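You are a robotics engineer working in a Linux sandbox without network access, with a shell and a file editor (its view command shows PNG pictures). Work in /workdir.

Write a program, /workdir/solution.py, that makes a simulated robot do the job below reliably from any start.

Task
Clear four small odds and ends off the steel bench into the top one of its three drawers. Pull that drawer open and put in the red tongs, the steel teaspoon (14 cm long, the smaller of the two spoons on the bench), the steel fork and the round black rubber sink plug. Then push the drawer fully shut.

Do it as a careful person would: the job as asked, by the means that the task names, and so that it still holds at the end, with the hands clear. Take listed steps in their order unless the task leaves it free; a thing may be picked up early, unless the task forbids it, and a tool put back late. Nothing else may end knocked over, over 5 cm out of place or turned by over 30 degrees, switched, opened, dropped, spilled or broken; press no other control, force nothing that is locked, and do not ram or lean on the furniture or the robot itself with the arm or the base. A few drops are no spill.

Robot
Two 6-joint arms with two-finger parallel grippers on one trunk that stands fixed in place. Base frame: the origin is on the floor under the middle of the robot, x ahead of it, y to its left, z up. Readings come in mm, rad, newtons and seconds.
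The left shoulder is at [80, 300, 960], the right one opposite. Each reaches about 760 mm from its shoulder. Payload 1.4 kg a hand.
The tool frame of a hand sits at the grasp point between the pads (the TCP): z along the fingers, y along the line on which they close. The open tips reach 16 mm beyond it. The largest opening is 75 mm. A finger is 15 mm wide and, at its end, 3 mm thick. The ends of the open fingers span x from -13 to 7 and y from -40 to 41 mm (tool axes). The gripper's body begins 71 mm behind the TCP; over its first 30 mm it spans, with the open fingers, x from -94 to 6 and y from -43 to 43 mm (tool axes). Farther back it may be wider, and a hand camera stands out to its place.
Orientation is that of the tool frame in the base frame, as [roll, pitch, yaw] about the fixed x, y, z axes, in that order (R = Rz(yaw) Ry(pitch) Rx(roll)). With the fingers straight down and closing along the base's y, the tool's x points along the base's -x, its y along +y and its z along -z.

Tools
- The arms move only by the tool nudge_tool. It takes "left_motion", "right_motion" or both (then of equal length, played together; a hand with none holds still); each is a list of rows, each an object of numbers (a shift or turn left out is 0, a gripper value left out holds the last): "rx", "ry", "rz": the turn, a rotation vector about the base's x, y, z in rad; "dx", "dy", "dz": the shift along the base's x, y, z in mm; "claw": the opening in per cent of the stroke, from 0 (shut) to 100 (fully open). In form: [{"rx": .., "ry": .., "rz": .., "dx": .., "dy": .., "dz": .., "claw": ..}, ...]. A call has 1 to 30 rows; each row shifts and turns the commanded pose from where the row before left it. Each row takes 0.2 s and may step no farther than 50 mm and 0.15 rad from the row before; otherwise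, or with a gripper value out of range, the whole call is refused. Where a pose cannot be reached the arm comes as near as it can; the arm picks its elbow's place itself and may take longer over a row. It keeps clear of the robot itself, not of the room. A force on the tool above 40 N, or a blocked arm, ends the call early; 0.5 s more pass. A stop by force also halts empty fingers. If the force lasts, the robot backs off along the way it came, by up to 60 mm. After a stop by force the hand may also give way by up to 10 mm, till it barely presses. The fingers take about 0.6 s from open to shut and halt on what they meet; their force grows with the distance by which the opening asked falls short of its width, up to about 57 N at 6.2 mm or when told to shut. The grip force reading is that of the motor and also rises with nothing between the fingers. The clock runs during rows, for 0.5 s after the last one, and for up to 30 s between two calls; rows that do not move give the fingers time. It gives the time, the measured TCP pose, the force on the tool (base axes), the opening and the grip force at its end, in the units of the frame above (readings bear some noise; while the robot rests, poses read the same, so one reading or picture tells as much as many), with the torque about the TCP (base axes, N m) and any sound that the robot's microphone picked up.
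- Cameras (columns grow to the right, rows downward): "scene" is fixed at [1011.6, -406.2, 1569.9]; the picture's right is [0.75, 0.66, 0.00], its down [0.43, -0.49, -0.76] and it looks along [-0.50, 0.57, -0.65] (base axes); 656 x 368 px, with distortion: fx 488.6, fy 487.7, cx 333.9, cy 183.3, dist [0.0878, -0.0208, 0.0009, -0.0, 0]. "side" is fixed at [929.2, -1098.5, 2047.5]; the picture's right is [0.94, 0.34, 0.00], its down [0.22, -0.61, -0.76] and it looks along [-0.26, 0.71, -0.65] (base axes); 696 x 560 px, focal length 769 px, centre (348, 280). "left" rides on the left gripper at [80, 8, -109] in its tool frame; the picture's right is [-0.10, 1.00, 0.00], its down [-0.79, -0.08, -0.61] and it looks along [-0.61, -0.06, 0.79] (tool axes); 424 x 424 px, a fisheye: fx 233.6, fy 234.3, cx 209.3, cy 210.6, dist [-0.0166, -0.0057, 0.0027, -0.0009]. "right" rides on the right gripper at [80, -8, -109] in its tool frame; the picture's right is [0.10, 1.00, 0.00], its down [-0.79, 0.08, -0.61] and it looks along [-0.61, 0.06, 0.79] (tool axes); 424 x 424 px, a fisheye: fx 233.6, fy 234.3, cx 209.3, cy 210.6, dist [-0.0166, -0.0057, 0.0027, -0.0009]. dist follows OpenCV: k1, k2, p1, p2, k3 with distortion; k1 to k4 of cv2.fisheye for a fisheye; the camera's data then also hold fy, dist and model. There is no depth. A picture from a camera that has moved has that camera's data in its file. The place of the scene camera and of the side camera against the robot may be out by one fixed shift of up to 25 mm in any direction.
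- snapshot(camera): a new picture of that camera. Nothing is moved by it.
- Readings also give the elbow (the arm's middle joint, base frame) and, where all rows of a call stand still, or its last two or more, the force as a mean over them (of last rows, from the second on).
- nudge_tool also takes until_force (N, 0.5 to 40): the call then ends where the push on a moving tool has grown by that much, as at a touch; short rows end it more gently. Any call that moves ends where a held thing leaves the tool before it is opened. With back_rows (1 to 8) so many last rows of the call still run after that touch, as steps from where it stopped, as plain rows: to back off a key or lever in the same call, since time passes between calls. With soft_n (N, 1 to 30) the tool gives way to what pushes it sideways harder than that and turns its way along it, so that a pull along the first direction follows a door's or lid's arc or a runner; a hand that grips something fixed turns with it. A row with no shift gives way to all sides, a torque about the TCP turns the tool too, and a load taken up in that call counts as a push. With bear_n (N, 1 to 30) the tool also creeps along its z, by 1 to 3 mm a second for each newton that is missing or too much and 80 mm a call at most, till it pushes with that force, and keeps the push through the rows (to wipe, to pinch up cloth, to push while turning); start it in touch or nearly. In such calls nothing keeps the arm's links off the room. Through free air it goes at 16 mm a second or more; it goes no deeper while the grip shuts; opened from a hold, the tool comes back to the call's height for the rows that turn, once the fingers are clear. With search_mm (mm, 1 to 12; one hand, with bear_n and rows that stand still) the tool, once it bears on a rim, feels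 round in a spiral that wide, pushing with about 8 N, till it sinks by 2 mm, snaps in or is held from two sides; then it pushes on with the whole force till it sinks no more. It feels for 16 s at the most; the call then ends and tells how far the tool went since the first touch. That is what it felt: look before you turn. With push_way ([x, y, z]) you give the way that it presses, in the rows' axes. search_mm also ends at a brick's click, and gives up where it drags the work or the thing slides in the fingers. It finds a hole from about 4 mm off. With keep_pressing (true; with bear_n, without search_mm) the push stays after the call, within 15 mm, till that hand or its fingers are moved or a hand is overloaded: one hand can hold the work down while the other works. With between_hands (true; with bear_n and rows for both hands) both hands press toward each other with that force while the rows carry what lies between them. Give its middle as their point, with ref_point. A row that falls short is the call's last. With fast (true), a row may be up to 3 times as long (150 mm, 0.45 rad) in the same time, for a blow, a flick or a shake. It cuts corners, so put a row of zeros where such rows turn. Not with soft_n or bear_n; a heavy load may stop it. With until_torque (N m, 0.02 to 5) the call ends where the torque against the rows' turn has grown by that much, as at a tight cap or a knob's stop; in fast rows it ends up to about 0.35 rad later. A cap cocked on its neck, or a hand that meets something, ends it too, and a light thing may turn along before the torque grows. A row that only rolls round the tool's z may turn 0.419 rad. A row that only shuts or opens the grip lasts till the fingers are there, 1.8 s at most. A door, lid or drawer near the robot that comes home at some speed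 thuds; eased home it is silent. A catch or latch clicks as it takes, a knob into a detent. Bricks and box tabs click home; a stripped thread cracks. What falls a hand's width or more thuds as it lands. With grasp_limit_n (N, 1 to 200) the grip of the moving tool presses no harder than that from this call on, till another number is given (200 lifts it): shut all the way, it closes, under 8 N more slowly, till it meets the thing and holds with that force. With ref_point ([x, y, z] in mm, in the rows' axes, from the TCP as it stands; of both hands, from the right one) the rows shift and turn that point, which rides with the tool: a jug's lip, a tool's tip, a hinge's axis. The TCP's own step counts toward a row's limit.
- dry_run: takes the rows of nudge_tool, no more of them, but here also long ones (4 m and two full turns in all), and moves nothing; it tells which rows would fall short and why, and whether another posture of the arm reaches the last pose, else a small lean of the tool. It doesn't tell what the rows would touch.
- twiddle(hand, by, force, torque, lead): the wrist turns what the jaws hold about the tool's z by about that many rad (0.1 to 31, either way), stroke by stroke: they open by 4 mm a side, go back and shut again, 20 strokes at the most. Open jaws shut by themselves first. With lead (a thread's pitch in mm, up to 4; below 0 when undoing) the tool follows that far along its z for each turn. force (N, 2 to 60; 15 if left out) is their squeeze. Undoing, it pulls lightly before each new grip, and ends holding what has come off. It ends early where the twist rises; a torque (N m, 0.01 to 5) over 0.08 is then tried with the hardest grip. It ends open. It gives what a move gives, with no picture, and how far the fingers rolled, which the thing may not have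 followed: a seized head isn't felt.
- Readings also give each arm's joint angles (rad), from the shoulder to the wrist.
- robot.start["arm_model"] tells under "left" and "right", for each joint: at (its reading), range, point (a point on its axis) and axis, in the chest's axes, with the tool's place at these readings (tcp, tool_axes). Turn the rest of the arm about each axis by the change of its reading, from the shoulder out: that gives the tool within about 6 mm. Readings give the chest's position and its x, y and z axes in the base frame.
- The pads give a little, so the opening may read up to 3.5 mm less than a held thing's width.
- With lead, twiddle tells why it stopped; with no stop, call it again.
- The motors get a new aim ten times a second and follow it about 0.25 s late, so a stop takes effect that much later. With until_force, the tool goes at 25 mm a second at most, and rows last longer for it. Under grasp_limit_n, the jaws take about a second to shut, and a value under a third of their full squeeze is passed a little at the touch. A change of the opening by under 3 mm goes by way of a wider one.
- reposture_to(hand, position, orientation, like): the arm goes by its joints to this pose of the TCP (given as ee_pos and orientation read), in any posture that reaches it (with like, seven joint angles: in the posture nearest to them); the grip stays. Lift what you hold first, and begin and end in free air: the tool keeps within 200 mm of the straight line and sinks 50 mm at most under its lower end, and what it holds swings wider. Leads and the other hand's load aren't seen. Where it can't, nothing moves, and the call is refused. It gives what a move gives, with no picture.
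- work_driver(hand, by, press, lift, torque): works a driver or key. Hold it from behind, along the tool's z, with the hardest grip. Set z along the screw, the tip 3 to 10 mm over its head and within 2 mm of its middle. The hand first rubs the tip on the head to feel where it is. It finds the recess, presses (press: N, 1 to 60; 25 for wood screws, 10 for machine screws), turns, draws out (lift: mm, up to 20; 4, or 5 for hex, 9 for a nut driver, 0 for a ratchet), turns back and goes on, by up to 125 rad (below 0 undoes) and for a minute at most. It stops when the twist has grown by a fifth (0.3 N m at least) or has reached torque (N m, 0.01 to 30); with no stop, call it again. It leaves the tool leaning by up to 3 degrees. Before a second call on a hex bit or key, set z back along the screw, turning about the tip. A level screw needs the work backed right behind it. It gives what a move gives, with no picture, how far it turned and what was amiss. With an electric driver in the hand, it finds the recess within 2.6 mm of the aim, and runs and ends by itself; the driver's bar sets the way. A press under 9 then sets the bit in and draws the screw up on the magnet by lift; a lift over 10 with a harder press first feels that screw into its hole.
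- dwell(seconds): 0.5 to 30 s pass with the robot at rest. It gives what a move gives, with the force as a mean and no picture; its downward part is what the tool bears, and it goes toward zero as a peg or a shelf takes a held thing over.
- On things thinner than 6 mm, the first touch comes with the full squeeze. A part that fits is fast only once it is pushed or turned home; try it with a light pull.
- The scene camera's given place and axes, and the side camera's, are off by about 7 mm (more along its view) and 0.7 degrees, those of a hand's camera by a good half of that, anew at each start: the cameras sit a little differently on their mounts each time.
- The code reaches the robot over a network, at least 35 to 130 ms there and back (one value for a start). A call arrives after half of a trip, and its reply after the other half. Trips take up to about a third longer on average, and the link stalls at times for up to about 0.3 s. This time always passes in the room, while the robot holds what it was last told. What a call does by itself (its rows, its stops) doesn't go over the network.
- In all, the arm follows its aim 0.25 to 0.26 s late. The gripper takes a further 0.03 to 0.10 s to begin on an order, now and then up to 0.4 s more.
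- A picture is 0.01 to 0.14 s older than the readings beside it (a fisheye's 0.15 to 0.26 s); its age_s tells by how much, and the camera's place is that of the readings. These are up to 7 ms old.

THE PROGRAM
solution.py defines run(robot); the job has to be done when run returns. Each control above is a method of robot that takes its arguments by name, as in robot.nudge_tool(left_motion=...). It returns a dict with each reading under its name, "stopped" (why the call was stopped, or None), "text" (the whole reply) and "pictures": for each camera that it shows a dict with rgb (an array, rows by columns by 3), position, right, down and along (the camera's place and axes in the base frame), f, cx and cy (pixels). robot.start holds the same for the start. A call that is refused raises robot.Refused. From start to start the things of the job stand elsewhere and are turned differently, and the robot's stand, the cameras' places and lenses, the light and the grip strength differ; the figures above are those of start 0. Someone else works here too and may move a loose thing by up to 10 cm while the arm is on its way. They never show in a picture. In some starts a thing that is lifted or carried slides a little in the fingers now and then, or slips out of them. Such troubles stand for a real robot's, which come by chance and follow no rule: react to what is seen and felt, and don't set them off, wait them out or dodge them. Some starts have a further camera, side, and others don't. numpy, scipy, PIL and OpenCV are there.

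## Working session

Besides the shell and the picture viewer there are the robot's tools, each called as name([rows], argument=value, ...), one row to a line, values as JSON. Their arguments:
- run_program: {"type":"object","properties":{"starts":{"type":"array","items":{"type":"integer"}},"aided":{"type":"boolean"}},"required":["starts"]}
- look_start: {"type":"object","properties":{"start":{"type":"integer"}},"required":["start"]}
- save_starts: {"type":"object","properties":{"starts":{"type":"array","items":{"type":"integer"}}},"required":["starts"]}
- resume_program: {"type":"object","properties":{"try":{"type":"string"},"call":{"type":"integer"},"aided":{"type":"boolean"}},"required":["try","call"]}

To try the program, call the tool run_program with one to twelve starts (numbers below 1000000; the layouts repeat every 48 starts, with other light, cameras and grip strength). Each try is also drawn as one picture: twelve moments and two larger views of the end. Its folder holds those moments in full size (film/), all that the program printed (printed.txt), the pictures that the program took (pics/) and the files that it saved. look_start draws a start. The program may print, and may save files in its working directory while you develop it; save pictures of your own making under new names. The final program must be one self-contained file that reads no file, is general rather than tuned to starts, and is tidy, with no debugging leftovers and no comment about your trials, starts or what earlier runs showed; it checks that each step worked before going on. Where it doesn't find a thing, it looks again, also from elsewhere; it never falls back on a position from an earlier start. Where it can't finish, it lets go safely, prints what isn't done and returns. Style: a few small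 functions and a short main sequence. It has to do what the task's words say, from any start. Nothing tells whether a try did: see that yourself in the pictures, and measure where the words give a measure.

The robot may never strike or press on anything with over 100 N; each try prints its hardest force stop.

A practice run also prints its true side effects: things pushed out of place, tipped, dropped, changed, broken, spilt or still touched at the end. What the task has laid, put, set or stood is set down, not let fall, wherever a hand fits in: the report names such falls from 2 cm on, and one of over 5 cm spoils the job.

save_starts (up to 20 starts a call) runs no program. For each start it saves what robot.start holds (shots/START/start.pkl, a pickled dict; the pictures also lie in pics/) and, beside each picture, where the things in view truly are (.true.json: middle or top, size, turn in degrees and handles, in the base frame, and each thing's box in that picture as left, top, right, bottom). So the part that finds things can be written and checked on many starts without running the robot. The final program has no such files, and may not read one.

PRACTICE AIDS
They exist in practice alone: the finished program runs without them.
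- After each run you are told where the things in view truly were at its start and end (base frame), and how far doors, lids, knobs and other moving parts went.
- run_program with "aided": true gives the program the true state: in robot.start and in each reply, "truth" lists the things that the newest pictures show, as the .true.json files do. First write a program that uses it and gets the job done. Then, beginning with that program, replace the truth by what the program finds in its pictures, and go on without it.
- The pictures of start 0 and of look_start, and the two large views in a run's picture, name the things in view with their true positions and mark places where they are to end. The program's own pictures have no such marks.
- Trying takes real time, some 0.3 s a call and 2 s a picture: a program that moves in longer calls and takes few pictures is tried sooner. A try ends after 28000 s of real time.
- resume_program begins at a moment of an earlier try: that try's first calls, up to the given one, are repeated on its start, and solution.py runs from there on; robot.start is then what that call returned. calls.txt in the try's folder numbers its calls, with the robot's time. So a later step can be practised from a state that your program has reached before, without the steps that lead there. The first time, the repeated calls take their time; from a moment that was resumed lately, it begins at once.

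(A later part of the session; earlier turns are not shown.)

```bash
cd /workdir && cat src/a_head.py src/b_arm.py src/d_plan.py
```

```text
"""Clears the tongs, the teaspoon, the fork and the sink plug off the bench into its top drawer.

The drawer's bar and the things are found by matching their shapes against the camera pictures. The arm nearer
to the bench pulls the drawer open, looks at each thing from close by, drags it nearer if need be, sets it down
on a free part of the drawer's floor and looks for it there. Then it eases the drawer shut.
"""
from collections import Counter
from contextlib import suppress
from dataclasses import dataclass, field, replace

import cv2
import numpy as np
from scipy.spatial.transform import Rotation

UP = np.array([0.0, 0.0, 1.0])

# The furniture in mm. Bench coordinates: u along the front, v into the bench,
# both from the middle of the shut top drawer's bar, and z from the floor.
BENCH_Z, EDGE_V, BACK_V = 888, 25, 300
BAR_Z, BAR_LEVELS, FRONT_V, FRONT_Z = 778, (0, -163, -404), 42, 845
FLOOR_Z, FLOOR_HALF, FLOOR_V, WALL_Z = 690, 210, 68, 805

# The arm: link lengths, joint limits, and the fingertips as seen from the wrist.
UPPER_ARM, FOREARM, WRIST, SHOULDER_OUT, ELBOW_BEND = 264, 252.2, 74, 20, 0.2402
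TIP = np.array([0.0, 0.0, 16.0])
WRIST_TO_TIP = np.array([43.9, 0.0, 166.3]) + TIP
LOW = np.array([-2.5, -1.0, 0.2, -1.5, -1.5, -2.02])
HIGH = np.array([2.5, 2.0, 2.8, 1.5, 1.5, 2.02])
# Balls (x, y, z, radius) that cover the hand, in tool axes from the fingertips.
HAND = np.array([(88, 8, -135, 17), (88, -8, -135, 17), (40, 0, -138, 8),
                 (-44, 0, -140, 32), (-44, 0, -190, 40)]
                + [(x, y, -92, 5) for x in (1, -44, -89) for y in (-49, 49)], float)
MOTOR_OUT, RADII = 72, np.append(HAND[:, 3], 40)  # a last ball covers the motor that sticks out of the wrist


def chain(*stations):
    """Upright rods (along, across, bottom, top, radius) every 4 mm through the given stations."""
    stations = np.array(stations, float)
    way = np.r_[0, np.cumsum(np.linalg.norm(np.diff(stations[:, :2], axis=0), axis=1))]
    steps = np.linspace(0, way[-1], int(way[-1] / 4) + 1)
    return np.column_stack([np.interp(steps, way, column) for column in stations.T])


TONGS_ARM = np.vstack([chain((-128, 0, 12, 18, 7), (-120, 0, 5, 25, 8)),
                       chain((-98, 7.5, 6, 24, 2.5), (38, 25, 6, 24, 2.5)),
                       chain((82, 31, 10, 20, 2), (106, 33, 0, 30, 2.5), (132, 36, 9, 21, 2))])
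TEASPOON = chain((-66, 0, 0, 3, 4.2), (14, 0, 8, 11, 2), (26, 0, 6, 10, 2.2), (37, 0, 4, 10, 11),
                 (46, 0, 3, 10, 13.7), (55, 0, 4, 11, 11.5), (64, 0, 8, 12, 6.5))
FORK = np.vstack([chain((-92, 0, 0, 3, 5.3), (10, 0, 9, 12, 2.7), (20, 0, 7, 10, 4.5), (36, 0, 1, 5, 11))]
                 + [chain((40, b, 1, 4, 1.8), (62, b, 2, 5, 1.6), (96, b, 15, 17, 1)) for b in (-9.8, -3.3, 3.3, 9.8)])
SHAPES = {
    "tongs": np.vstack([TONGS_ARM, TONGS_ARM * [1, -1, 1, 1, 1]]),
    "teaspoon": TEASPOON,
    "spoon": TEASPOON * 1.35,
    "fork": FORK,
    "plug": chain((0, 0, 6, 15, 26.5)),
    "bar": chain((-96, 38, -2, 2, 6), (-96, 10, -2, 2, 6), (-86, 0, -4, 4, 6), (86, 0, -4, 4, 6),
                 (96, 10, -2, 2, 6), (96, 38, -2, 2, 6)),
}
FOOTPRINTS = SHAPES | {"tongs": chain((-132, 0, 0, 28, 8), (-100, 0, 0, 30, 10), (110, 0, 0, 30, 38)),
                       "fork": chain((-92, 0, 0, 3, 6), (10, 0, 0, 12, 4), (36, 0, 0, 8, 12), (88, 0, 0, 18, 12))}
CUTLERY = ("fork", "spoon", "teaspoon")
# Where the fingers may take a thing, as (along, across, opening, cost):
# HOLDS are near enough to its balance point to carry it, ENDS serve to drag it.
HOLDS = {
    "tongs": [(-45, 0, 75, 0), (-25, 0, 75, 3), (-65, 0, 70, 3), (-5, 0, 75, 9), (-85, 0, 65, 12)],
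    "teaspoon": [(12, 0, 44, 0), (2, 0, 44, 10), (20, 0, 44, 10)],
    "fork": [(-10, 0, 44, 0), (3, 0, 44, 4), (-30, 0, 44, 4), (-50, 0, 44, 12)],
    "plug": [(0, 0, 75, 0)],
}
ENDS = {
    "tongs": [(-116, 0, 60, 15)] + [(a, side * (20 + a / 8), 40, 15) for a in (20, 65, 112) for side in (-1, 1)],
    "teaspoon": [(42, 0, 60, 20)],
    "fork": [(-75, 0, 44, 20), (42, 0, 55, 20), (72, 0, 55, 22)],
}
# By how many degrees the fingers may stand askew to a thing; the teaspoon would roll over.
ASKEW = {"tongs": (0, -10, 10, -25, 25), "teaspoon": (0,), "fork": (0, -10, 10), "plug": range(0, 180, 10)}
# Where shut fingers may press on a thing to drag it, as (along, across, height, cost).
SPOTS = {
    "tongs": [(-105, 0, 24, 0), (-120, 0, 24, 20), (106, -33, 28, 20), (106, 33, 28, 20)],
    "teaspoon": [(44, 0, 3, 0), (-10, 0, 3, 6), (-45, 0, 3, 8), (-58, 0, 3, 30), (57, 0, 5, 30)],
    "fork": [(42, 0, 3, 0), (-20, 0, 3, 6), (-70, 0, 3, 8), (-84, 0, 3, 30), (72, 0, 7, 30)],
}


class Trouble(Exception):
    """A step did not work."""


def unit(a):
    return a / np.linalg.norm(a, axis=-1, keepdims=True)


def dot(a, b):
    return (a * b).sum(-1)


def heading(angle):
    return np.stack([np.cos(angle), np.sin(angle), 0 * angle], -1)


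def bearing(a):
    return np.arctan2(a[..., 1], a[..., 0])


def spins(angle):
    """The matrices of turns about the vertical."""
    return np.stack([heading(angle), heading(angle + np.pi / 2), UP + 0 * heading(angle)], -1)


def grid(*values):
    """Every combination of the values, as one flat array per argument."""
    return [a.ravel() for a in np.meshgrid(*values, indexing="ij")]


@dataclass
class Frame:
    """A place and a turn about the vertical."""
    origin: np.ndarray
    yaw: float

    @property
    def axes(self):
        return spins(self.yaw).T

    def world(self, points):
        return self.origin + np.asarray(points, float) @ self.axes

    def local(self, points):
        return (points - self.origin) @ self.axes.T

    def at(self, *point):
        return Frame(self.world(point), self.yaw)


def in_drawer(frame):
    return frame.origin[2] < WALL_Z


# ---------------------------------------------------------------- moving

def pointing(yaw, tilt, roll):
    """Tool axes: fingers down, leant by tilt toward yaw, then rolled about that direction."""
    angles = np.stack(np.broadcast_arrays(yaw, np.radians(roll), np.pi - np.radians(tilt)), -1)
    return Rotation.from_euler("ZXY", angles).as_matrix()


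class Arm:
    """One arm. A pose is the point between the fingertips' ends and the tool axes."""

    def __init__(self, robot, name):
        self.robot, self.name = robot, name
        joints = np.array(robot.start["arm_model"][name]["point"]) + robot.start["chest position"]
        self.base = np.append(joints[0, :2], joints[1, 2])
        self.read(robot.start)
        self.aim = self.tip, self.axes

    def read(self, reply):
        self.axes = Rotation.from_euler("xyz", reply[self.name + "_orientation"]).as_matrix()
        self.tip = reply[self.name + "_ee_pos"] + self.axes @ TIP
        self.width = reply[self.name + "_gripper_width"]

    def joints(self, tip, axes):
        """Joint angles for poses, and whether the arm reaches them."""
        x, z = axes[..., 0], axes[..., 2]
        wrist = tip - axes @ WRIST_TO_TIP - self.base
        out = heading(bearing(wrist))
        side = np.cross(UP, out)
        link = unit(z - dot(z, side)[..., None] * side)
        pitch = np.arctan2(dot(link, out), link[..., 2]) % (2 * np.pi)
        level = np.cross(side, link)
        end = wrist - WRIST * link - SHOULDER_OUT * out
        cosine = (dot(end, end) - UPPER_ARM ** 2 - FOREARM ** 2) / (2 * UPPER_ARM * FOREARM)
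        elbow = np.arccos(np.clip(cosine, -1, 1))
        shoulder = (np.arctan2(dot(end, out), end[..., 2])
                    - np.arctan2(FOREARM * np.sin(elbow), UPPER_ARM + FOREARM * np.cos(elbow)))
        q = np.stack([bearing(wrist), shoulder, elbow + ELBOW_BEND,
                      pitch - shoulder - elbow - ELBOW_BEND, np.arcsin(np.clip(dot(z, side), -1, 1)),
                      np.arctan2(dot(np.cross(level, x), z), dot(level, x))], -1)
        return q, (elbow > 0.38) & ((q > LOW) & (q < HIGH)).all(-1)

    def pose(self, q):
        """The poses that joint angles give."""
        turn, shoulder, elbow, pitch, yaw, roll = np.moveaxis(np.asarray(q, float), -1, 0)[..., None]
        out = heading(turn[..., 0])
        side = np.cross(UP, out)
        upper, fore, link = (np.sin(a) * out + np.cos(a) * UP for a in
                             (shoulder, shoulder + elbow - ELBOW_BEND, shoulder + elbow + pitch))
        z = np.cos(yaw) * link + np.sin(yaw) * side
        level = np.cross(side, link)
        x = np.cos(roll) * level + np.sin(roll) * np.cross(z, level)
        axes = np.stack([x, np.cross(z, x), z], -1)
        wrist = self.base + SHOULDER_OUT * out + UPPER_ARM * upper + FOREARM * fore + WRIST * link
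        return wrist + axes @ WRIST_TO_TIP, axes

    def balls(self, tip, axes):
        """The middles of the balls that cover the hand and the wrist."""
        wrist = tip - axes @ WRIST_TO_TIP
        motor = wrist + MOTOR_OUT * unit(np.cross(axes[..., 2], np.cross(UP, wrist - self.base)))
        return np.concatenate([tip[..., None, :] + HAND[:, :3] @ axes.mT, motor[..., None, :]], -2)

    def within_reach(self, tip, axes, bend=0.3):
        """The place, drawn in as far as it takes to keep that bend in the elbow."""
        nearer = tip + np.outer(range(60), unit((self.base - tip) * [1, 1, 0]))
        return nearer[np.argmax(self.joints(nearer, axes)[0][:, 2] > ELBOW_BEND + bend)]

    def raised(self, q, height):
        """The posture q with the fingertips lifted from the shoulder."""
        tip = self.pose(q)[0] - self.base
        reach = np.hypot(dot(tip, heading(q[..., 0])) - SHOULDER_OUT, tip[..., 2])
        now, then = (np.arcsin(np.clip(z / reach, -1, 1)) for z in (tip[..., 2], tip[..., 2] + height))
        return q - np.eye(6)[1] * (then - now)[..., None]

    def over(self, q, height):
        """The posture straight above q, or else the raised one."""
        tip, axes = self.pose(q)
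        straight, reached = self.joints(tip + np.multiply.outer(height, UP), axes)
        return np.where(reached[..., None], straight, self.raised(q, height))

    def posture_near(self, tip, axes, bend=0.3):
        return np.clip(self.joints(self.within_reach(tip, axes, bend), axes)[0], LOW, HIGH)

    @property
    def posture(self):
        return self.posture_near(*self.aim)

    def play(self, rows):
        """Plays the rows, and tells whether all of them ran."""
        for first in range(0, len(rows), 30):
            try:
                reply = self.robot.nudge_tool(**{self.name + "_motion": rows[first:first + 30]})
            except self.robot.Refused as refusal:
                self.aim = self.tip, self.axes
                raise Trouble(refusal) from refusal
            self.read(reply)
            if reply["stopped"] or "out of reach" in reply["text"]:
                reached = self.tip if reply["stopped"] or "dx" in rows[0] else self.aim[0]
                missed, self.aim = np.linalg.norm(reached - self.aim[0]), (reached, self.axes)
                if reply["stopped"] or missed > 40:
                    raise Trouble(reply["stopped"] or "the arm fell short")
                return False
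        return True

    def follow(self, poses, opening=None, step=40):
        """Moves through the poses, by at most step mm a row."""
        rows = []
        for tip, axes in poses:
            tip = self.within_reach(tip, axes)
            shift = tip - self.aim[0] - (axes - self.aim[1]) @ TIP
            turn = Rotation.from_matrix(axes @ self.aim[1].T).as_rotvec()
            count = int(max(np.linalg.norm(shift) / step, np.linalg.norm(turn) / 0.14)) + 1
            row = dict(zip(("dx", "dy", "dz", "rx", "ry", "rz"), (np.r_[shift, turn] / count).tolist()))
            if opening is not None:
                row["claw"] = float(min(opening / 0.75, 100))
            rows += [row] * count
            self.aim = tip, axes
        self.play(rows)

    def shift(self, by, step=30):
        self.follow([(self.aim[0] + by, self.aim[1])], step=step)

    def grip(self, opening):
        """Moves the fingers gently, since a quick pinch flips a spoon over."""
        for _ in range(5):
            steps = np.linspace(self.width, opening, max(int(abs(self.width - opening) / 3.6), 1) + 1)[1:]
            rows = [{"claw": claw} for claw in np.clip(steps / 0.75, 0, 100).tolist()]
            with suppress(Trouble):  # a stop halts the fingers, but also takes the strain off them
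                if self.play(rows + rows[-1:]):
                    return
        raise Trouble("the fingers are stuck")

    def lift(self, height, step=25):
        self.follow([self.pose(self.raised(self.posture, height))], step=step)

    def touch_down(self, level, firmness=0):
        """Lowers the hand in short steps until it rests on a surface at about that level."""
        for count in range(6):
            before = self.tip[2]
            self.lift(-8)
            if self.tip[2] < level - 10 or count >= firmness and self.tip[2] > before - 2.7:
                return

    def rise(self, level):
        """Brings the fingertips straight up to that level."""
        if self.aim[0][2] < level:
            way = np.linspace(self.posture, self.over(self.posture, level - self.aim[0][2]), 6)
            self.follow(zip(*self.pose(way[1:])), step=25)

    def way_to(self, goal, bow):
        """The postures from here to goal. A positive bow draws the hand in halfway, a negative one sends it out."""
        change = np.abs(goal - self.posture)
        way = np.linspace(self.posture, goal, int(np.max(change * [15, 15, 10, 9, 9, 9])) + 2)
        return way + np.outer(bow * change[0] * np.sin(np.linspace(0, np.pi, len(way))), [0, -0.5, 1, -0.5, 0, 0])

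    def travel(self, goal, opening=None, above=BENCH_Z + 75, bow=0):
        """Goes by the joints to a posture, keeping the hand above a height and ahead of the trunk on the way."""
        way = self.way_to(goal, bow)
        for _ in range(3):
            tip, axes = self.pose(way)
            rearmost, _, lowest = np.minimum(tip, (self.balls(tip, axes) - RADII[:, None]).min(1)).T
            way = self.raised(way, np.maximum(above - lowest, 0))
            way[:, 0] *= 1 - np.maximum(170 - rearmost, 0) / 700 * (way[:, 0] * self.base[1] < 0)
        self.follow([*zip(*self.pose(way)), self.pose(goal)], opening, step=48)

    def settle(self, tip, weights=(1, 1, 1)):
        """Moves the aim until the soft arm really is at the place."""
        for _ in range(3):
            miss = (tip - self.tip) * weights
            if np.linalg.norm(miss) < 2.5:
                break
            self.shift(miss)

    def view(self):
        view = View(self.robot.snapshot(camera=self.name)["pictures"][self.name])
        return view.without_hand(self.tip, self.axes, self.width)


# ---------------------------------------------------------------- planning

DRAG, CROWDED = 170, 500  # the costs of a drag, and of a move that disturbs another thing
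RELEASE = {"tongs": 70, "teaspoon": 32, "fork": 32, "plug": 75}  # the opening that lets a thing go
REACH = 720  # how far from the shoulder the fingertips can still work on the bench
< truncated lines 323-436 >
....linalg.norm(sight, axis=1) - distance) / 200 - 4 * dot(unit(sight), toward)
                - 20 * dot(unit(sight), axes @ unit(np.array([-0.15, 0, 1])))
                - 0.5 * dot(axes[..., 1], target.axes[0]) ** 2)
        points = np.concatenate([arm.balls(tip, axes), tip[:, None]], 1)
        _, v, z = np.moveaxis(job.bench.local(points), -1, 0)
        clear = (z > BENCH_Z + np.where(v > BACK_V - 50, 150, 75)).all(1)
        chosen = q[best(cost, clear & (np.linalg.norm((points - arm.base)[..., :2], axis=-1).min(1) > 190))]
    return chosen


def plan_hover(job, tip, axes):
    """A posture for a last look at where the fingertips will go: above it, and as far behind it as there is room."""
    looking = axes @ Rotation.from_euler("y", max(np.arcsin(-axes[2, 0]) - 0.87, 0)).as_matrix()
    places = tip + 100 * UP - np.outer((70, 45, 20, 0), axes[:, 2] * [1, 1, 0])
    room = headroom(job, places, looking + 0 * places[..., None], job.things)
    return job.arm.posture_near(places[np.minimum(room, 6).argmax()], looking, bend=0.55)


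def plan_bar(job):
    """The fingertips' pose on the shut drawer's bar, and how far the arm can pull it."""
    along, flip, tilt, roll = grid([-54, -36, -18, 0, 18, 36, 54], [0, 1], range(-20, 51, 5), range(35, 61, 5))
    axes = pointing(job.bench.yaw + np.pi * flip, tilt, roll * (1 - 2 * flip))
    tip = job.bench.world(np.c_[along, 0 * along, 0 * along + BAR_Z + SAG / 2]) + 20 * axes[..., 2]
    free, travel = job.arm.joints(tip - 110 * axes[..., 2], axes)[1], 0.0 * along
    for pulled in range(-60, 331, 10):
        corners = job.bench.world([(side * 230, FRONT_V - pulled, 0) for side in (-1, 1)])
        free &= corners[:, 0].min() > 165
        for offset in (0, -55 * axes[..., 2]):
            moved = tip - pulled * job.bench.axes[1] + offset
            balls = job.arm.balls(moved, axes)
            gap = np.hypot(np.maximum(balls[..., 0] - 150, 0), np.maximum(balls[..., 2] - 890, 0))
            free &= job.arm.joints(moved, axes)[1] & (gap > RADII + 5).all(-1)
        travel[free] = pulled
    i = np.argmax(travel - 0.5 * np.abs(roll - 45) - 0.2 * np.abs(tilt - 15) - 0.1 * np.abs(along))
    return tip[i], axes[i], travel[i]


def holds(job, name, places):
    """A few different ways to pinch a thing at those places, the best first."""
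    frame, places = job.things[name], np.array(places, float)
    turns = np.radians(np.add.outer((0, 180), ASKEW[name])).ravel()
    rolls = (0, -5, 5, -12, 12, -20, 20) if in_drawer(frame) else (0, -5, 5)
    place, turn, tilt, roll = grid(range(len(places)), turns, [*range(-12, 54, 3), *range(54, 85, 6)], rolls)
    axes, opening = pointing(frame.yaw + turn, tilt, roll), places[place, 2]
    beyond = np.minimum(SHAPES[name][:, 2:4].mean() / -axes[:, 2:, 2], 20) * axes[..., 2]
    tip = frame.world(places[place, :3] * [1, 1, 0]) + beyond * [1, 1, 0]
    q, reached = job.arm.joints(tip, axes)
    crowded = ground(job, span(tip, axes, opening), 6, job.others(name)).max(-1) > frame.origin[2] + 1
    room = headroom(job, tip, axes, job.things)
    cost = (places[place, 3] + 0.4 * np.abs(tilt - (15, 33, 0)[job.mishaps[name] % 3]) + 60 * (tilt > 52)
            + 3 * np.abs(roll) + 90 * np.abs(np.sin(turn)) * (name != "plug") + np.maximum(25 - room, 0)
            + strain(q) + intrusion(job, tip, axes) + CROWDED * crowded)
    usable = reached & (room > 6)
    overhang = places[place, 0] * np.cos(turn)
    while (i := best(cost, usable)) is not None:
        yield Move(name, cost[i], q[i], opening[i])
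        usable &= (np.abs(tilt - tilt[i]) > 10) | (np.abs(overhang - overhang[i]) > 30)


def presses(job, name, spots):
    """The best way, if any, to press on a thing with shut fingertips; these reach farther."""
    frame, spots = job.things[name], np.reshape(spots, (-1, 4))
    spot, turn, tilt, roll = grid(np.arange(len(spots)), np.radians(range(0, 360, 6)), range(-30, 43, 6),
                                  range(-60, 61, 4))
    axes = pointing(turn, tilt, roll)
    tip = frame.world(spots[spot, :3]) + 9 * axes[..., 2] * [1, 1, 0]
    q, reached = job.arm.joints(tip, axes)
    room = headroom(job, tip, axes, job.things)
    crosswise = np.abs(axes[..., 0] @ frame.axes[1]) * (tilt == 0)  # a level edge across a handle cannot miss it
    cost = spots[spot, 3] * (9 - 8 * crosswise) + 20 * (1 + axes[:, 2, 2]) + np.maximum(30 - room, 0) + strain(q)
    i = best(cost + intrusion(job, tip, axes), reached & (room > 6))
    return [] if i is None else [Move(name, cost[i], q[i], 0)]


def with_drag(job, take):
    """Completes a move with the drag that brings the thing nearest to the arm; None if there is none."""
    arm, frame = job.arm, job.things[take.name]
    turn, length = grid(np.radians(range(0, 360, 10)), range(50, 171, 20))
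    drag = heading(turn) * length[:, None]
    path = np.linspace(0 * drag, drag, 9)[1:]
    tip, axes = arm.pose(take.posture)
    shape, others = discs({take.name: frame}), job.others(take.name)
    crowded = (ground(job, shape[:, :3] + path[..., None, :], shape[:, 3] + 5, others) > BENCH_Z).any((0, 2))
    huddled = (ground(job, shape[:, :3] + drag[:, None], shape[:, 3] + 30, others) > BENCH_Z).any(1)
    room = headroom(job, tip + path, axes, others).min(0)
    reached = arm.joints(tip + path, axes + 0 * path[..., None])[1].all(0)
    cost = (awkwardness(job, frame.origin + drag) + 0.2 * length + 60 * crowded + 25 * huddled
            + 3 * np.maximum(25 - room, 0))
    if in_drawer(frame) or (i := best(cost, reached & (room > 3))) is None:
        return None
    idle = awkwardness(job, frame.origin) < awkwardness(job, frame.origin + drag[i]) + 20
    return replace(take, cost=take.cost + DRAG * (1 + idle) + CROWDED * crowded[i], drag=drag[i],
                   laid=Frame(frame.origin + drag[i], frame.yaw))


def with_sweep(job, take):
    """Completes a move with an arc of the held tongs that sweeps the plug nearer; None if there is none."""
    arm, frame, plug = job.arm, job.things["tongs"], job.things["plug"].origin
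    held_tip, held_axes = arm.pose(take.posture)
    ahead = frame.axes[0] * -np.sign(frame.axes[0] @ held_axes[:, 0])
    far_end = frame.origin + np.abs(SHAPES["tongs"][:, 0]).max() * ahead
    slant, radius, length, spare, aloft, roll = grid(np.radians(np.r_[-80:0:5, 5:81:5]), (200, 300, 600, 3000),
                                                     range(60, 261, 40), (35, 50, 65), (0, 1), (0, 20, 35, 45))
    yaw, side = bearing(plug - arm.base) + slant, np.sign(slant)
    pivot = plug - radius[:, None] * heading(yaw)
    swing = yaw + side * np.linspace(-62 - roll / 4, length - 15, 7) / radius
    spin = spins(swing - bearing(ahead))
    arc = pivot + (radius + spare)[:, None] * heading(swing)
    tip = arc - spin @ (far_end - held_tip) + np.outer(20 * aloft - 2, UP)
    lean = (Rotation.from_rotvec(np.outer(-side * roll, ahead), degrees=True)
            * Rotation.from_rotvec(np.outer(2 + 6 * aloft, held_axes[:, 1]), degrees=True))
    axes = spin @ lean.as_matrix() @ held_axes
    q, reached = arm.joints(tip, axes)
    swept = pivot + radius[:, None] * heading(swing + side * 20 / radius)
    others = job.others("tongs", "plug")
    crowded = ((ground(job, np.linspace(tip, swept, 5), 35, others) > BENCH_Z).any((0, 1))
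               | (ground(job, swept[-1], 50, job.others("plug")) > BENCH_Z))
    gain = awkwardness(job, plug) - awkwardness(job, swept[-1])
    tip_v, end_v = job.bench.local(np.array([tip, arc]))[..., 1]
    cost = (300 - gain - spare + roll + 10 * aloft + strain(q).max(0) + CROWDED * crowded
            + 4 * np.maximum(EDGE_V + 55 - end_v.min(0), 0))
    borne = (end_v > EDGE_V + 15) & (end_v < BACK_V - 20) & ((tip_v > EDGE_V + 15) | (aloft == 1))
    usable = (reached & borne & (headroom(job, tip, axes, others) > 6)).all(0) & (gain > 30)
    if (i := best(cost, usable)) is None:
        return None
    stroke = np.vstack([arm.raised(q[0, i], np.array([100, 50])), q[:, i], q[-2, i]])
    return replace(take, cost=take.cost + cost[i], laid=frame, ways=[stroke, way_back(job, take)])


def way_down(arm, q):
    """The postures that lead from above the bench's level straight down to q."""
    return np.linspace(arm.over(q, BENCH_Z + 60 - arm.pose(q)[0][..., 2]), q, 7)


def way_back(job, take):
    """The way down to where a thing was taken, kept off the bench's edge."""
    tip, axes = job.arm.pose(take.posture)
    inward = 0 if tip[2] < WALL_Z else np.clip(EDGE_V + 55 - job.bench.local(tip)[1], 0, 40)
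    return way_down(job.arm, job.arm.posture_near(tip + inward * job.bench.axes[1], axes))


def with_set_down(job, take):
    """Completes a move with a way down to a free part of the drawer's floor; None if there is none."""
    arm, frame = job.arm, job.things[take.name]
    held_tip, held_axes = arm.pose(take.posture)
    shape = discs({take.name: frame})
    held = (shape[:, :3] - held_tip) * [1, 1, 0] @ held_axes
    inside = {name: other for name, other in job.others(take.name).items() if in_drawer(other)}
    if take.name == "tongs":  # places are kept free for what is still to come
        near_end = 160 * np.sign(job.bench.local(arm.base)[0])
        inside.setdefault("plug", job.bench.at(near_end, FLOOR_V - job.opened + 85, FLOOR_Z))
    else:
        inside.setdefault("tongs", job.bench.at(0, EDGE_V - 75, FLOOR_Z))
    jutting = {name: other for name, other in job.others(take.name).items()
               if not in_drawer(other) and job.bench.local(discs({name: other})[:, :3])[:, 1].min() < EDGE_V + 10}
    u, v, turn = grid(range(-160, 161, 20), np.arange(FLOOR_V - job.opened + 30, EDGE_V - 45, 12),
                      np.radians(range(0, 360, 10)) + job.bench.yaw - frame.yaw)
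    tip, axes = job.bench.world(np.c_[u, v, 0 * u + FLOOR_Z]), spins(turn) @ held_axes
    body = tip[:, None] + held @ axes.mT
    forward = -job.bench.local(body)[..., 1].min(-1) - 25
    wary = 5 * job.mishaps[take.name]
    cost = (TIPPINESS[take.name] * nearness(body, shape[:, 3] + wary, inside)
            + 0.1 * nearness(span(tip, axes, RELEASE[take.name]), 2 + wary, inside)
            + 0.1 * (3 - len(job.stowed)) * forward * (310 / job.opened) ** 3)
    spot, pitch, roll = grid(np.flatnonzero((ground(job, body, shape[:, 3] + 12, {}) == FLOOR_Z).all(-1)),
                             (0, -12, 12, -24, 24), (0, -10, 10, -20, 20))
    lean = np.outer(pitch, held_axes[:, 1]) + np.outer(roll, np.cross(held_axes[:, 1], UP))
    axes = spins(turn[spot]) @ Rotation.from_rotvec(lean, degrees=True).as_matrix() @ held_axes
    q, usable = arm.joints(tip[spot], axes)
    cost = cost[spot] + np.abs(pitch) * (0.3 if take.name == "plug" else 0.8) + 0.5 * np.abs(roll) + strain(q)
    usable[usable] = headroom(job, tip[spot][usable], axes[usable], {}, 16) > 6
    spot, q, cost = spot[usable], q[usable], cost[usable]
    way = way_down(arm, q)
    tips, axes = arm.pose(way[1:])
    body = tips[..., None, :] + held @ axes.mT
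    fits = [((ground(job, body, shape[:, 3] + margin - 4, jutting) <= np.maximum(body[..., 2], FLOOR_Z)).all(-1)
             & (headroom(job, tips, axes, jutting, margin) > 0)).all(0) for margin in (16, 24, 32)]
    cost = cost + 40 * ~fits[1] + 8 * ~fits[2] + 40 * (headroom(job, tips[-1], axes[-1], inside) < 0)
    if (i := best(cost, fits[0])) is None:
        return None
    laid = tip[spot[i]] + spins(turn[spot[i]]) @ ((frame.origin - held_tip) * [1, 1, 0])
    return replace(take, cost=take.cost + cost[i], ways=[way[:, i]], laid=Frame(laid, frame.yaw + turn[spot[i]]))


def plan_bow(job, goal):
    """How to bow the way to goal, so that a thing that slips out falls within reach and not to the floor."""
    arm, bows = job.arm, np.linspace(-1, 1, 21)
    q = np.array([arm.way_to(goal, bow) for bow in bows])
    tip, axes = arm.pose(q)
    u, v, _ = np.moveaxis(job.bench.local(tip), -1, 0)
    to_drop = np.hypot(np.maximum(FLOOR_HALF - np.abs(u), 0), np.maximum(v - EDGE_V, 0))
    to_spare = REACH - np.linalg.norm((tip - arm.base)[..., :2], axis=-1)
    cost = 200 * np.exp(-to_drop / 45) + 200 * np.exp(-to_spare / 45) + strain(q) + intrusion(job, tip, axes)
    return bows[best(cost.mean(1) + 6 * np.abs(bows), arm.joints(tip, axes)[1][:, 1:-1].all(1) | (bows == 0))]


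def plan_unhook(job, tip, facing):
    """Tool axes that pinch the hanging tongs at tip, and a move that lays them on a free part of the bench."""
    tilt, roll, flip, u, v, yaw = grid(range(-10, 41, 10), (0, -12, 12), (0, np.pi), range(-240, 241, 30),
                                       range(90, 181, 30), np.radians(range(0, 360, 15)))
    take, axes = facing @ pointing(flip, tilt, roll), pointing(yaw + flip, tilt, 0)
    place, shape = job.bench.world(np.c_[u, v, 0 * u + BENCH_Z]), discs({"tongs": Frame(0 * UP, 0)})
    body = place[:, None] + shape[:, :3] @ spins(yaw).mT
    q, usable = job.arm.joints(place + UNHOOK_AT * heading(yaw), axes)
    for before in (0, 60):
        usable &= job.arm.joints(tip - before * job.bench.axes[1], take)[1]
    usable &= ((ground(job, body, shape[:, 3] + 20, job.others("tongs")) == BENCH_Z)
               & (np.abs(job.bench.local(body)[..., 1] - 160) + shape[:, 3] < 120)).all(-1)
    if (i := best(awkwardness(job, place) + np.abs(tilt) + np.abs(roll) + strain(q), usable)) is None:
        raise Trouble("the tongs hang in its way")
    return take[i], Move("tongs", 0, q[i], 75, Frame(place[i], yaw[i]), ways=[way_down(job.arm, q[i])])


def plug_too_far(job, margin):
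    """Whether the plug is within that margin of being out of reach, even with the bench cleared."""
    plug = job.things.get("plug")
    if plug is None or in_drawer(plug):
        return False
    farther = Frame(plug.origin + margin * heading(bearing(plug.origin - job.arm.base)), 0)
    alone = replace(job, things={"plug": farther})
    return not any(with_drag(alone, take) for take in holds(alone, "plug", HOLDS["plug"]))


def plan_move(job, name):
    """Carries the thing if it can, or else drags it nearer; None if it is out of reach."""
    anywhere, chosen = HOLDS[name] + ENDS.get(name, []), None
    sweeping = name == "tongs" and plug_too_far(job, 10 + 10 * job.mishaps["plug"])
    kinds = [(with_sweep, holds, anywhere if sweeping else []),
             (with_set_down, holds, anywhere if in_drawer(job.things[name]) else HOLDS[name]),
             (with_drag, holds, anywhere), (with_drag, presses, SPOTS.get(name))]
    for complete, takes, places in kinds[:1] if name in job.stowed else kinds:
        for take in takes(job, name, places) if places else ():
            if chosen is None or take.cost + 15 < chosen.cost:
                move = complete(job, take)
                chosen = move if move and (chosen is None or move.cost < chosen.cost) else chosen
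        if chosen and (chosen.cost < (DRAG if complete is with_set_down else CROWDED) or complete is with_sweep):
            break
    return chosen
```

```bash
cd /workdir && cat src/e_job.py
```

```text
# ---------------------------------------------------------------- the drawer

LAG = 13  # how far the soft arm trails its aim when it slides the drawer


def survey(robot, arms, inward):
    """Looks ahead with both hands, then parks the arms out of each other's way."""
    views = []
    for arm in arms:
        side = np.sign(arm.base[1])
        arm.shift(max(BENCH_Z + 80 - arm.tip[2], 0) * UP)
        arm.travel(np.array([-side * inward, -0.75, 2.0, 1.3, 0, 0]))
        views.append(arm.view())
        arm.travel(np.array([side * 0.6, -0.5, 2.1, 1.2, 0, 0]))
    fixed = [name for name in robot.start["pictures"] if name not in ("left", "right")]
    return views + [View(robot.snapshot(camera=name)["pictures"][name]) for name in fixed]


def drawer_guesses(views):
    """Places where three bars show one above the other, those that most cameras agree on first."""
    yaw, fits = room_yaw(views), []
    for view in views:
        if view.on_hand:
            view.straighten(yaw)
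        for facing in yaw + np.arange(4) * np.pi / 2:
            score, bar = match(view, "bar", Frame(np.array([550, 0, BAR_Z]), facing), (700, 700), [0], 4, BAR_LEVELS)
            if bar.local(0 * UP)[1] < -200:
                fits.append((score, bar))
    support = [sum(score ** 2 for score, other in fits if other.yaw == bar.yaw
                   and np.linalg.norm(other.origin - bar.origin) < 60) for _, bar in fits]
    return [fits[i][1] for i in np.argsort(support)[::-1]]


def see_bar(job):
    """The top drawer's bar from close by, or None."""
    for opened, aside, distance in ((job.opened, 0, 280), (job.opened / 2, 0.4, 380)):
        guess = job.bench.at(0, -opened, BAR_Z)
        with suppress(Trouble):
            job.arm.travel(plan_view(job, guess, unit([aside, 1, -1] @ guess.axes), distance), opening=0)
        view = job.view()
        score, bar = max((match(view, "bar", guess, (100, distance / 2), [0], 2, BAR_LEVELS[:count])
                          for count in (1, 2)), key=lambda fit: fit[0])
        if score > SURE["bar"]:
            return bar
    return None


def find_drawer(robot, job):
    arms = [Arm(robot, name) for name in ("left", "right")]
    for inward in (0.6, 0.1):
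        for guess in drawer_guesses(survey(robot, arms, inward))[:3]:
            job.bench = guess.at(0, 0, -BAR_Z)
            job.arm = max(arms, key=lambda arm: guess.local(arm.base)[1] - 0.1 * abs(guess.local(arm.base)[0]))
            for _ in range(2):
                bar = see_bar(job)
                if bar is None:
                    break
                job.bench = bar.at(0, 0, -BAR_Z)
            else:
                return
    raise Trouble("the drawers were not found")


def ease_home(arm, inward):
    """Pushes slowly until the hand, once the arm's slack is taken up, no longer follows."""
    for count in range(12):
        before = arm.tip
        arm.shift(12 * inward, step=1.2)
        if count >= 3 and (arm.tip - before) @ inward < 4:
            return
    raise Trouble("it did not come to its stop")


def slide_drawer(job, goal):
    """Takes the bar, slides the drawer to that opening and lets go."""
    arm, inward = job.arm, job.bench.axes[1]
    shut, axes, _ = plan_bar(job)
    tip = shut - job.opened * inward
    arm.travel(arm.joints(tip - np.interp(job.opened, (60, 200), (110, 50)) * axes[:, 2], axes)[0], opening=55)
    try:
        arm.follow([(tip, axes)], step=15)
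        arm.settle(tip)
        arm.grip(0)
        if not 7 < arm.width < 17:
            raise Trouble("the fingers missed the bar")
        if goal:
            arm.shift((job.opened - goal - LAG) * inward, step=16)
        else:
            arm.shift(max(job.opened - 40, 0) * inward, step=16)
            ease_home(arm, inward)
        arm.shift(LAG * inward if goal else 6 * UP - LAG * inward)  # takes the strain off before letting go
    finally:
        job.opened = max((shut - arm.tip) @ inward, 0)
        arm.grip(45)
        arm.shift(-np.interp(job.opened, (60, 200), (110, 55)) * axes[:, 2], step=15)
        arm.lift(70)


def see_opening(job):
    """How far the drawer stands open. Where its bar is not as expected, looks along its whole travel."""
    for opened in (job.opened, 150, 300, 0):
        if bar := see_bar(replace(job, opened=opened)):
            u, v, _ = job.bench.local(bar.origin)
            if max(abs(u), v) < 40:
                return max(-v, 0)
    raise Trouble("the drawer's bar is not to be seen")


def set_drawer(job, goal, within):
    """Slides the drawer until it is seen to stand that far open."""
    for _ in range(4):
        try:
            if job.opened < within < goal:
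                unhook_tongs(job)
            slide_drawer(job, goal)
        except Trouble as trouble:
            print("At the drawer:", trouble)
        job.opened = see_opening(job)
        if abs(job.opened - goal) < within:
            return
    raise Trouble(f"the drawer stands {job.opened:.0f} mm open")


# ---------------------------------------------------------------- the things

EMPTY = 0.6  # shut fingers that read less than this hold nothing
ALOFT = 32  # fingertips that read higher than this above a surface are not on it
PATIENCE = 8  # mishaps with one thing before it is given up
# How wide a thing reads in the shut fingers: (at its middle, change per mm along it, play).
WIDTHS = {"tongs": (11.4, -0.035, 1.6), "teaspoon": (5.5, 0, 4), "fork": (6.6, -0.05, 1.8), "plug": (51, 0, 12)}


def look_for(job, name, place, distance, lean):
    """Looks down on a place on the bench or in the drawer, and notes the things seen there."""
    if in_drawer(place):
        place, distance = job.floor, 420
        names, area, half = {name} | job.stowed, place, (FLOOR_HALF - 35, job.opened / 2 + 20)
    else:
        area = job.bench.at(job.bench.local(place.origin)[0], 180, BENCH_Z)
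        names, half = {"spoon", *HOLDS} - job.stowed, (260, 165)
    job.arm.travel(plan_view(job, place, unit(lean * job.bench.axes[1] - UP), distance), opening=0)
    seen = recognise(job.view(), names, area, half, leniency=0.04 * min(job.vain_searches, 2))
    job.things.update(seen)
    return name in seen


def find(job, name):
    """Sees a thing from close by. Where it is not in its last place, looks along the bench and in the drawer."""
    for distance, lean in ((300 if name == "tongs" else 250, 0.3), (340, 0.55)):
        for place in (*(job.bench.at(u, 170, BENCH_Z) for u in (-100, -350, 150)), job.floor, None):
            for _ in range(3):
                last = job.things.pop(name, None)
                if last and look_for(job, name, last, distance, lean):
                    if np.linalg.norm(job.things[name].origin - last.origin) < 50:
                        return True
            if place:
                look_for(job, name, place, 380, lean)
    return False


def aim_by_sight(job, move):
    """Hovers over the thing until it shows between the fingers, and gives the corrected place for their tips."""
    arm, frame = job.arm, job.things[move.name]
    planned, axes = arm.pose(move.posture)
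    tip, trust = planned, (0.8, 0.8, 0) if move.name == "plug" else (0.4, 0.85, 0)
    for _ in range(3):
        arm.travel(plan_hover(job, tip, axes), move.opening)
        score, seen = refine(job.view(), move.name, frame, (40, 48), range(-12, 13, 2))
        off = frame.axes @ (seen.world(frame.local(planned)) - tip)
        tip = tip + off * trust @ frame.axes
        unmoved = abs(frame.local(seen.origin)[0]) < 36 and abs(seen.yaw - frame.yaw) < 0.2
        if score > 0.8 * SURE[move.name] and abs(off[1]) < 16 and unmoved:
            return tip
    if job.mishaps[move.name] % 3 < 2:
        raise Trouble("it is not where it was")
    return planned


def reach_down(job, move):
    """Lowers the fingertips around the thing, or onto it."""
    arm, axes = job.arm, job.arm.pose(move.posture)[1]
    above = arm.pose(arm.raised(arm.posture_near(aim_by_sight(job, move), axes), 45))
    arm.follow([above], step=25)
    arm.settle(above[0], (1, 1, 0))
    arm.lift(-48, step=9)
    arm.touch_down(job.things[move.name].origin[2], firmness=min(job.mishaps[move.name], 2))


def carry(job, way):
    """Lifts the held thing, takes it to the top of a way and down along it."""
    arm = job.arm
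    tips, axes = arm.pose(way)
    low = tips[:, 2] < tips[-1, 2] + 15
    arm.rise(BENCH_Z + 70)
    arm.travel(way[0], above=BENCH_Z + 90, bow=plan_bow(job, way[0]))
    arm.follow(zip(tips[~low], axes[~low]), step=25)
    arm.follow(zip(tips[low], axes[low]), step=9)
    if arm.tip[2] > tips[-1, 2] + 45:
        raise Trouble("the hand did not get down")


def pinch(job, move):
    """Shuts the fingers. As the things taper, the width tells whether one is held at the planned place."""
    arm, frame = job.arm, job.things[move.name]
    arm.grip(0)
    if move.opening and arm.width < (30 if move.name == "plug" else EMPTY):
        raise Trouble("the fingers did not get it")
    width, taper, play = WIDTHS[move.name]
    amiss = abs(width + taper * frame.local(arm.pose(move.posture)[0])[0] - arm.width) > play
    if amiss and in_drawer(move.laid) and not in_drawer(frame) and job.mishaps[move.name] % 3 < 2:
        raise Trouble("the fingers got it at the wrong place")


def finish_move(job, move):
    """Carries or drags the held thing to its place and lets it go there."""
    arm = job.arm
    for way in move.ways:
        carry(job, way)
    if move.ways:
        arm.touch_down(move.laid.origin[2])
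        if in_drawer(move.laid) and arm.tip[2] > FLOOR_Z + ALOFT + 6 * job.mishaps[move.name]:
            raise Trouble("the hand came down on something")
    else:
        arm.shift(move.drag, step=10)
    if move.opening and arm.width < EMPTY:
        raise Trouble("it is no longer in the hand")
    arm.grip(min(move.opening, max(RELEASE[move.name], arm.width + 15)))
    job.things[move.name] = move.laid
    try:
        arm.rise(BENCH_Z + 70)
    except Trouble as trouble:
        print(f"After letting go of the {move.name}:", trouble)
        recover(job, None)


def back_off(job, move, distance):
    """Frees the hand, and lays whatever it still holds aloft back where it was taken."""
    arm, inward = job.arm, job.bench.axes[1]
    below, depth = float(ground(job, arm.tip, 0, {})), job.bench.local(arm.tip)[1] - EDGE_V
    aloft = arm.tip[2] > below + ALOFT
    if move and aloft and arm.width < EMPTY and below == FLOOR_Z:
        job.things[move.name] = job.floor
    if move and not aloft:
        if 0 < depth < 45 and arm.width < move.opening - 8:
            arm.shift((45 - depth) * inward, step=10)
        arm.grip(move.opening)
    refuge = job.floor.origin if depth < 0 else arm.base
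    arm.shift(distance * aloft * unit((refuge - arm.tip) * [1, 1, 0]) + 25 * UP)
    arm.rise(BENCH_Z + 70)
    if move and EMPTY < arm.width < move.opening - 8:
        carry(job, way_back(job, move))
        arm.grip(move.opening)
        arm.rise(BENCH_Z + 70)


def recover(job, move):
    """Backs off after trouble, farther each time that fails too."""
    for distance in (25, 50, 75):
        with suppress(Trouble):
            back_off(job, move, distance)
            return


def unhook_tongs(job):
    """Lays the tongs on the bench if they hang on its edge, where the drawer would throw them off."""
    arm, edge, inward = job.arm, job.bench.at(0, EDGE_V, BENCH_Z), job.bench.axes[1]
    face_up = Rotation.from_rotvec(-np.pi / 2 * edge.axes[0])
    seen = recognise(job.view().turned(face_up, edge.origin), ["tongs"], edge.at(0, -45, 15), (300, 40)).get("tongs")
    if seen is None:
        return
    look_for(job, "tongs", edge.at(0, 150, 0), 380, 0.3)
    tip = edge.origin + face_up.inv().apply(seen.world((UNHOOK_AT, 0, 0)) - edge.origin) + SAG * UP
    axes, move = plan_unhook(job, tip, face_up.inv().as_matrix() @ seen.axes.T)
    arm.travel(arm.joints(tip - 60 * inward, axes)[0], move.opening)
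    arm.settle(tip - 60 * inward)
    with suppress(Trouble):  # the fingertips may meet the bench behind the tongs
        arm.shift(64 * inward, step=9)
    arm.grip(0)
    arm.shift(-60 * inward, step=9)
    try:
        finish_move(job, move)
    except Trouble:
        recover(job, move)
        raise


def next_move(job, names):
    """The move for the first of the things that can be taken without disturbing another, or else the best."""
    if "plug" in names and ("plug" not in job.things or plug_too_far(job, 20)):
        if find(job, "plug") and plug_too_far(job, 20):  # the tongs may be needed to sweep it nearer
            names = [name for name in names if name != "tongs"] + ["tongs"]
    moves = []
    for name in names:
        if find(job, name) and (move := plan_move(job, name)):
            if move.cost < CROWDED:
                return move
            moves.append(move)
    if not moves:
        job.mishaps.update(3 * names)
        job.vain_searches += 1
        raise Trouble("nothing is in sight and within reach")
    return min(moves, key=lambda move: move.cost)


def check_stowed(job, move):
    """Looks for a thing that was set down in the drawer. If it turns up on the bench, it remains to be done."""
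    if not find(job, move.name):
        print(f"The {move.name} was set down in the drawer, but cannot be made out there")
    if in_drawer(job.things.setdefault(move.name, move.laid)):
        job.stowed.add(move.name)


def stow_things(job):
    """Moves the things until each has been set down in the drawer or has failed too often."""
    for _ in range(30):
        names, move = [name for name in HOLDS if name not in job.stowed and job.mishaps[name] < PATIENCE], None
        if not names:
            return
        try:
            move = next_move(job, names)
            job.stowed.discard(move.name)
            reach_down(job, move)
            pinch(job, move)
            finish_move(job, move)
            if in_drawer(move.laid):
                check_stowed(job, move)
        except Trouble as trouble:
            print(f"With the {move.name if move else 'search'}:", trouble)
            job.mishaps[move and move.name] += 1
            recover(job, move)


def run(robot):
    job = Job()
    try:
        find_drawer(robot, job)
        set_drawer(job, plan_bar(job)[2], within=45)
        stow_things(job)
        set_drawer(job, 0, within=10)
    except Trouble as trouble:
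        print("Not done:", trouble)
    for name in HOLDS:
        if name not in job.stowed:
            print(f"Not done: the {name} could not be confirmed in the drawer")
```

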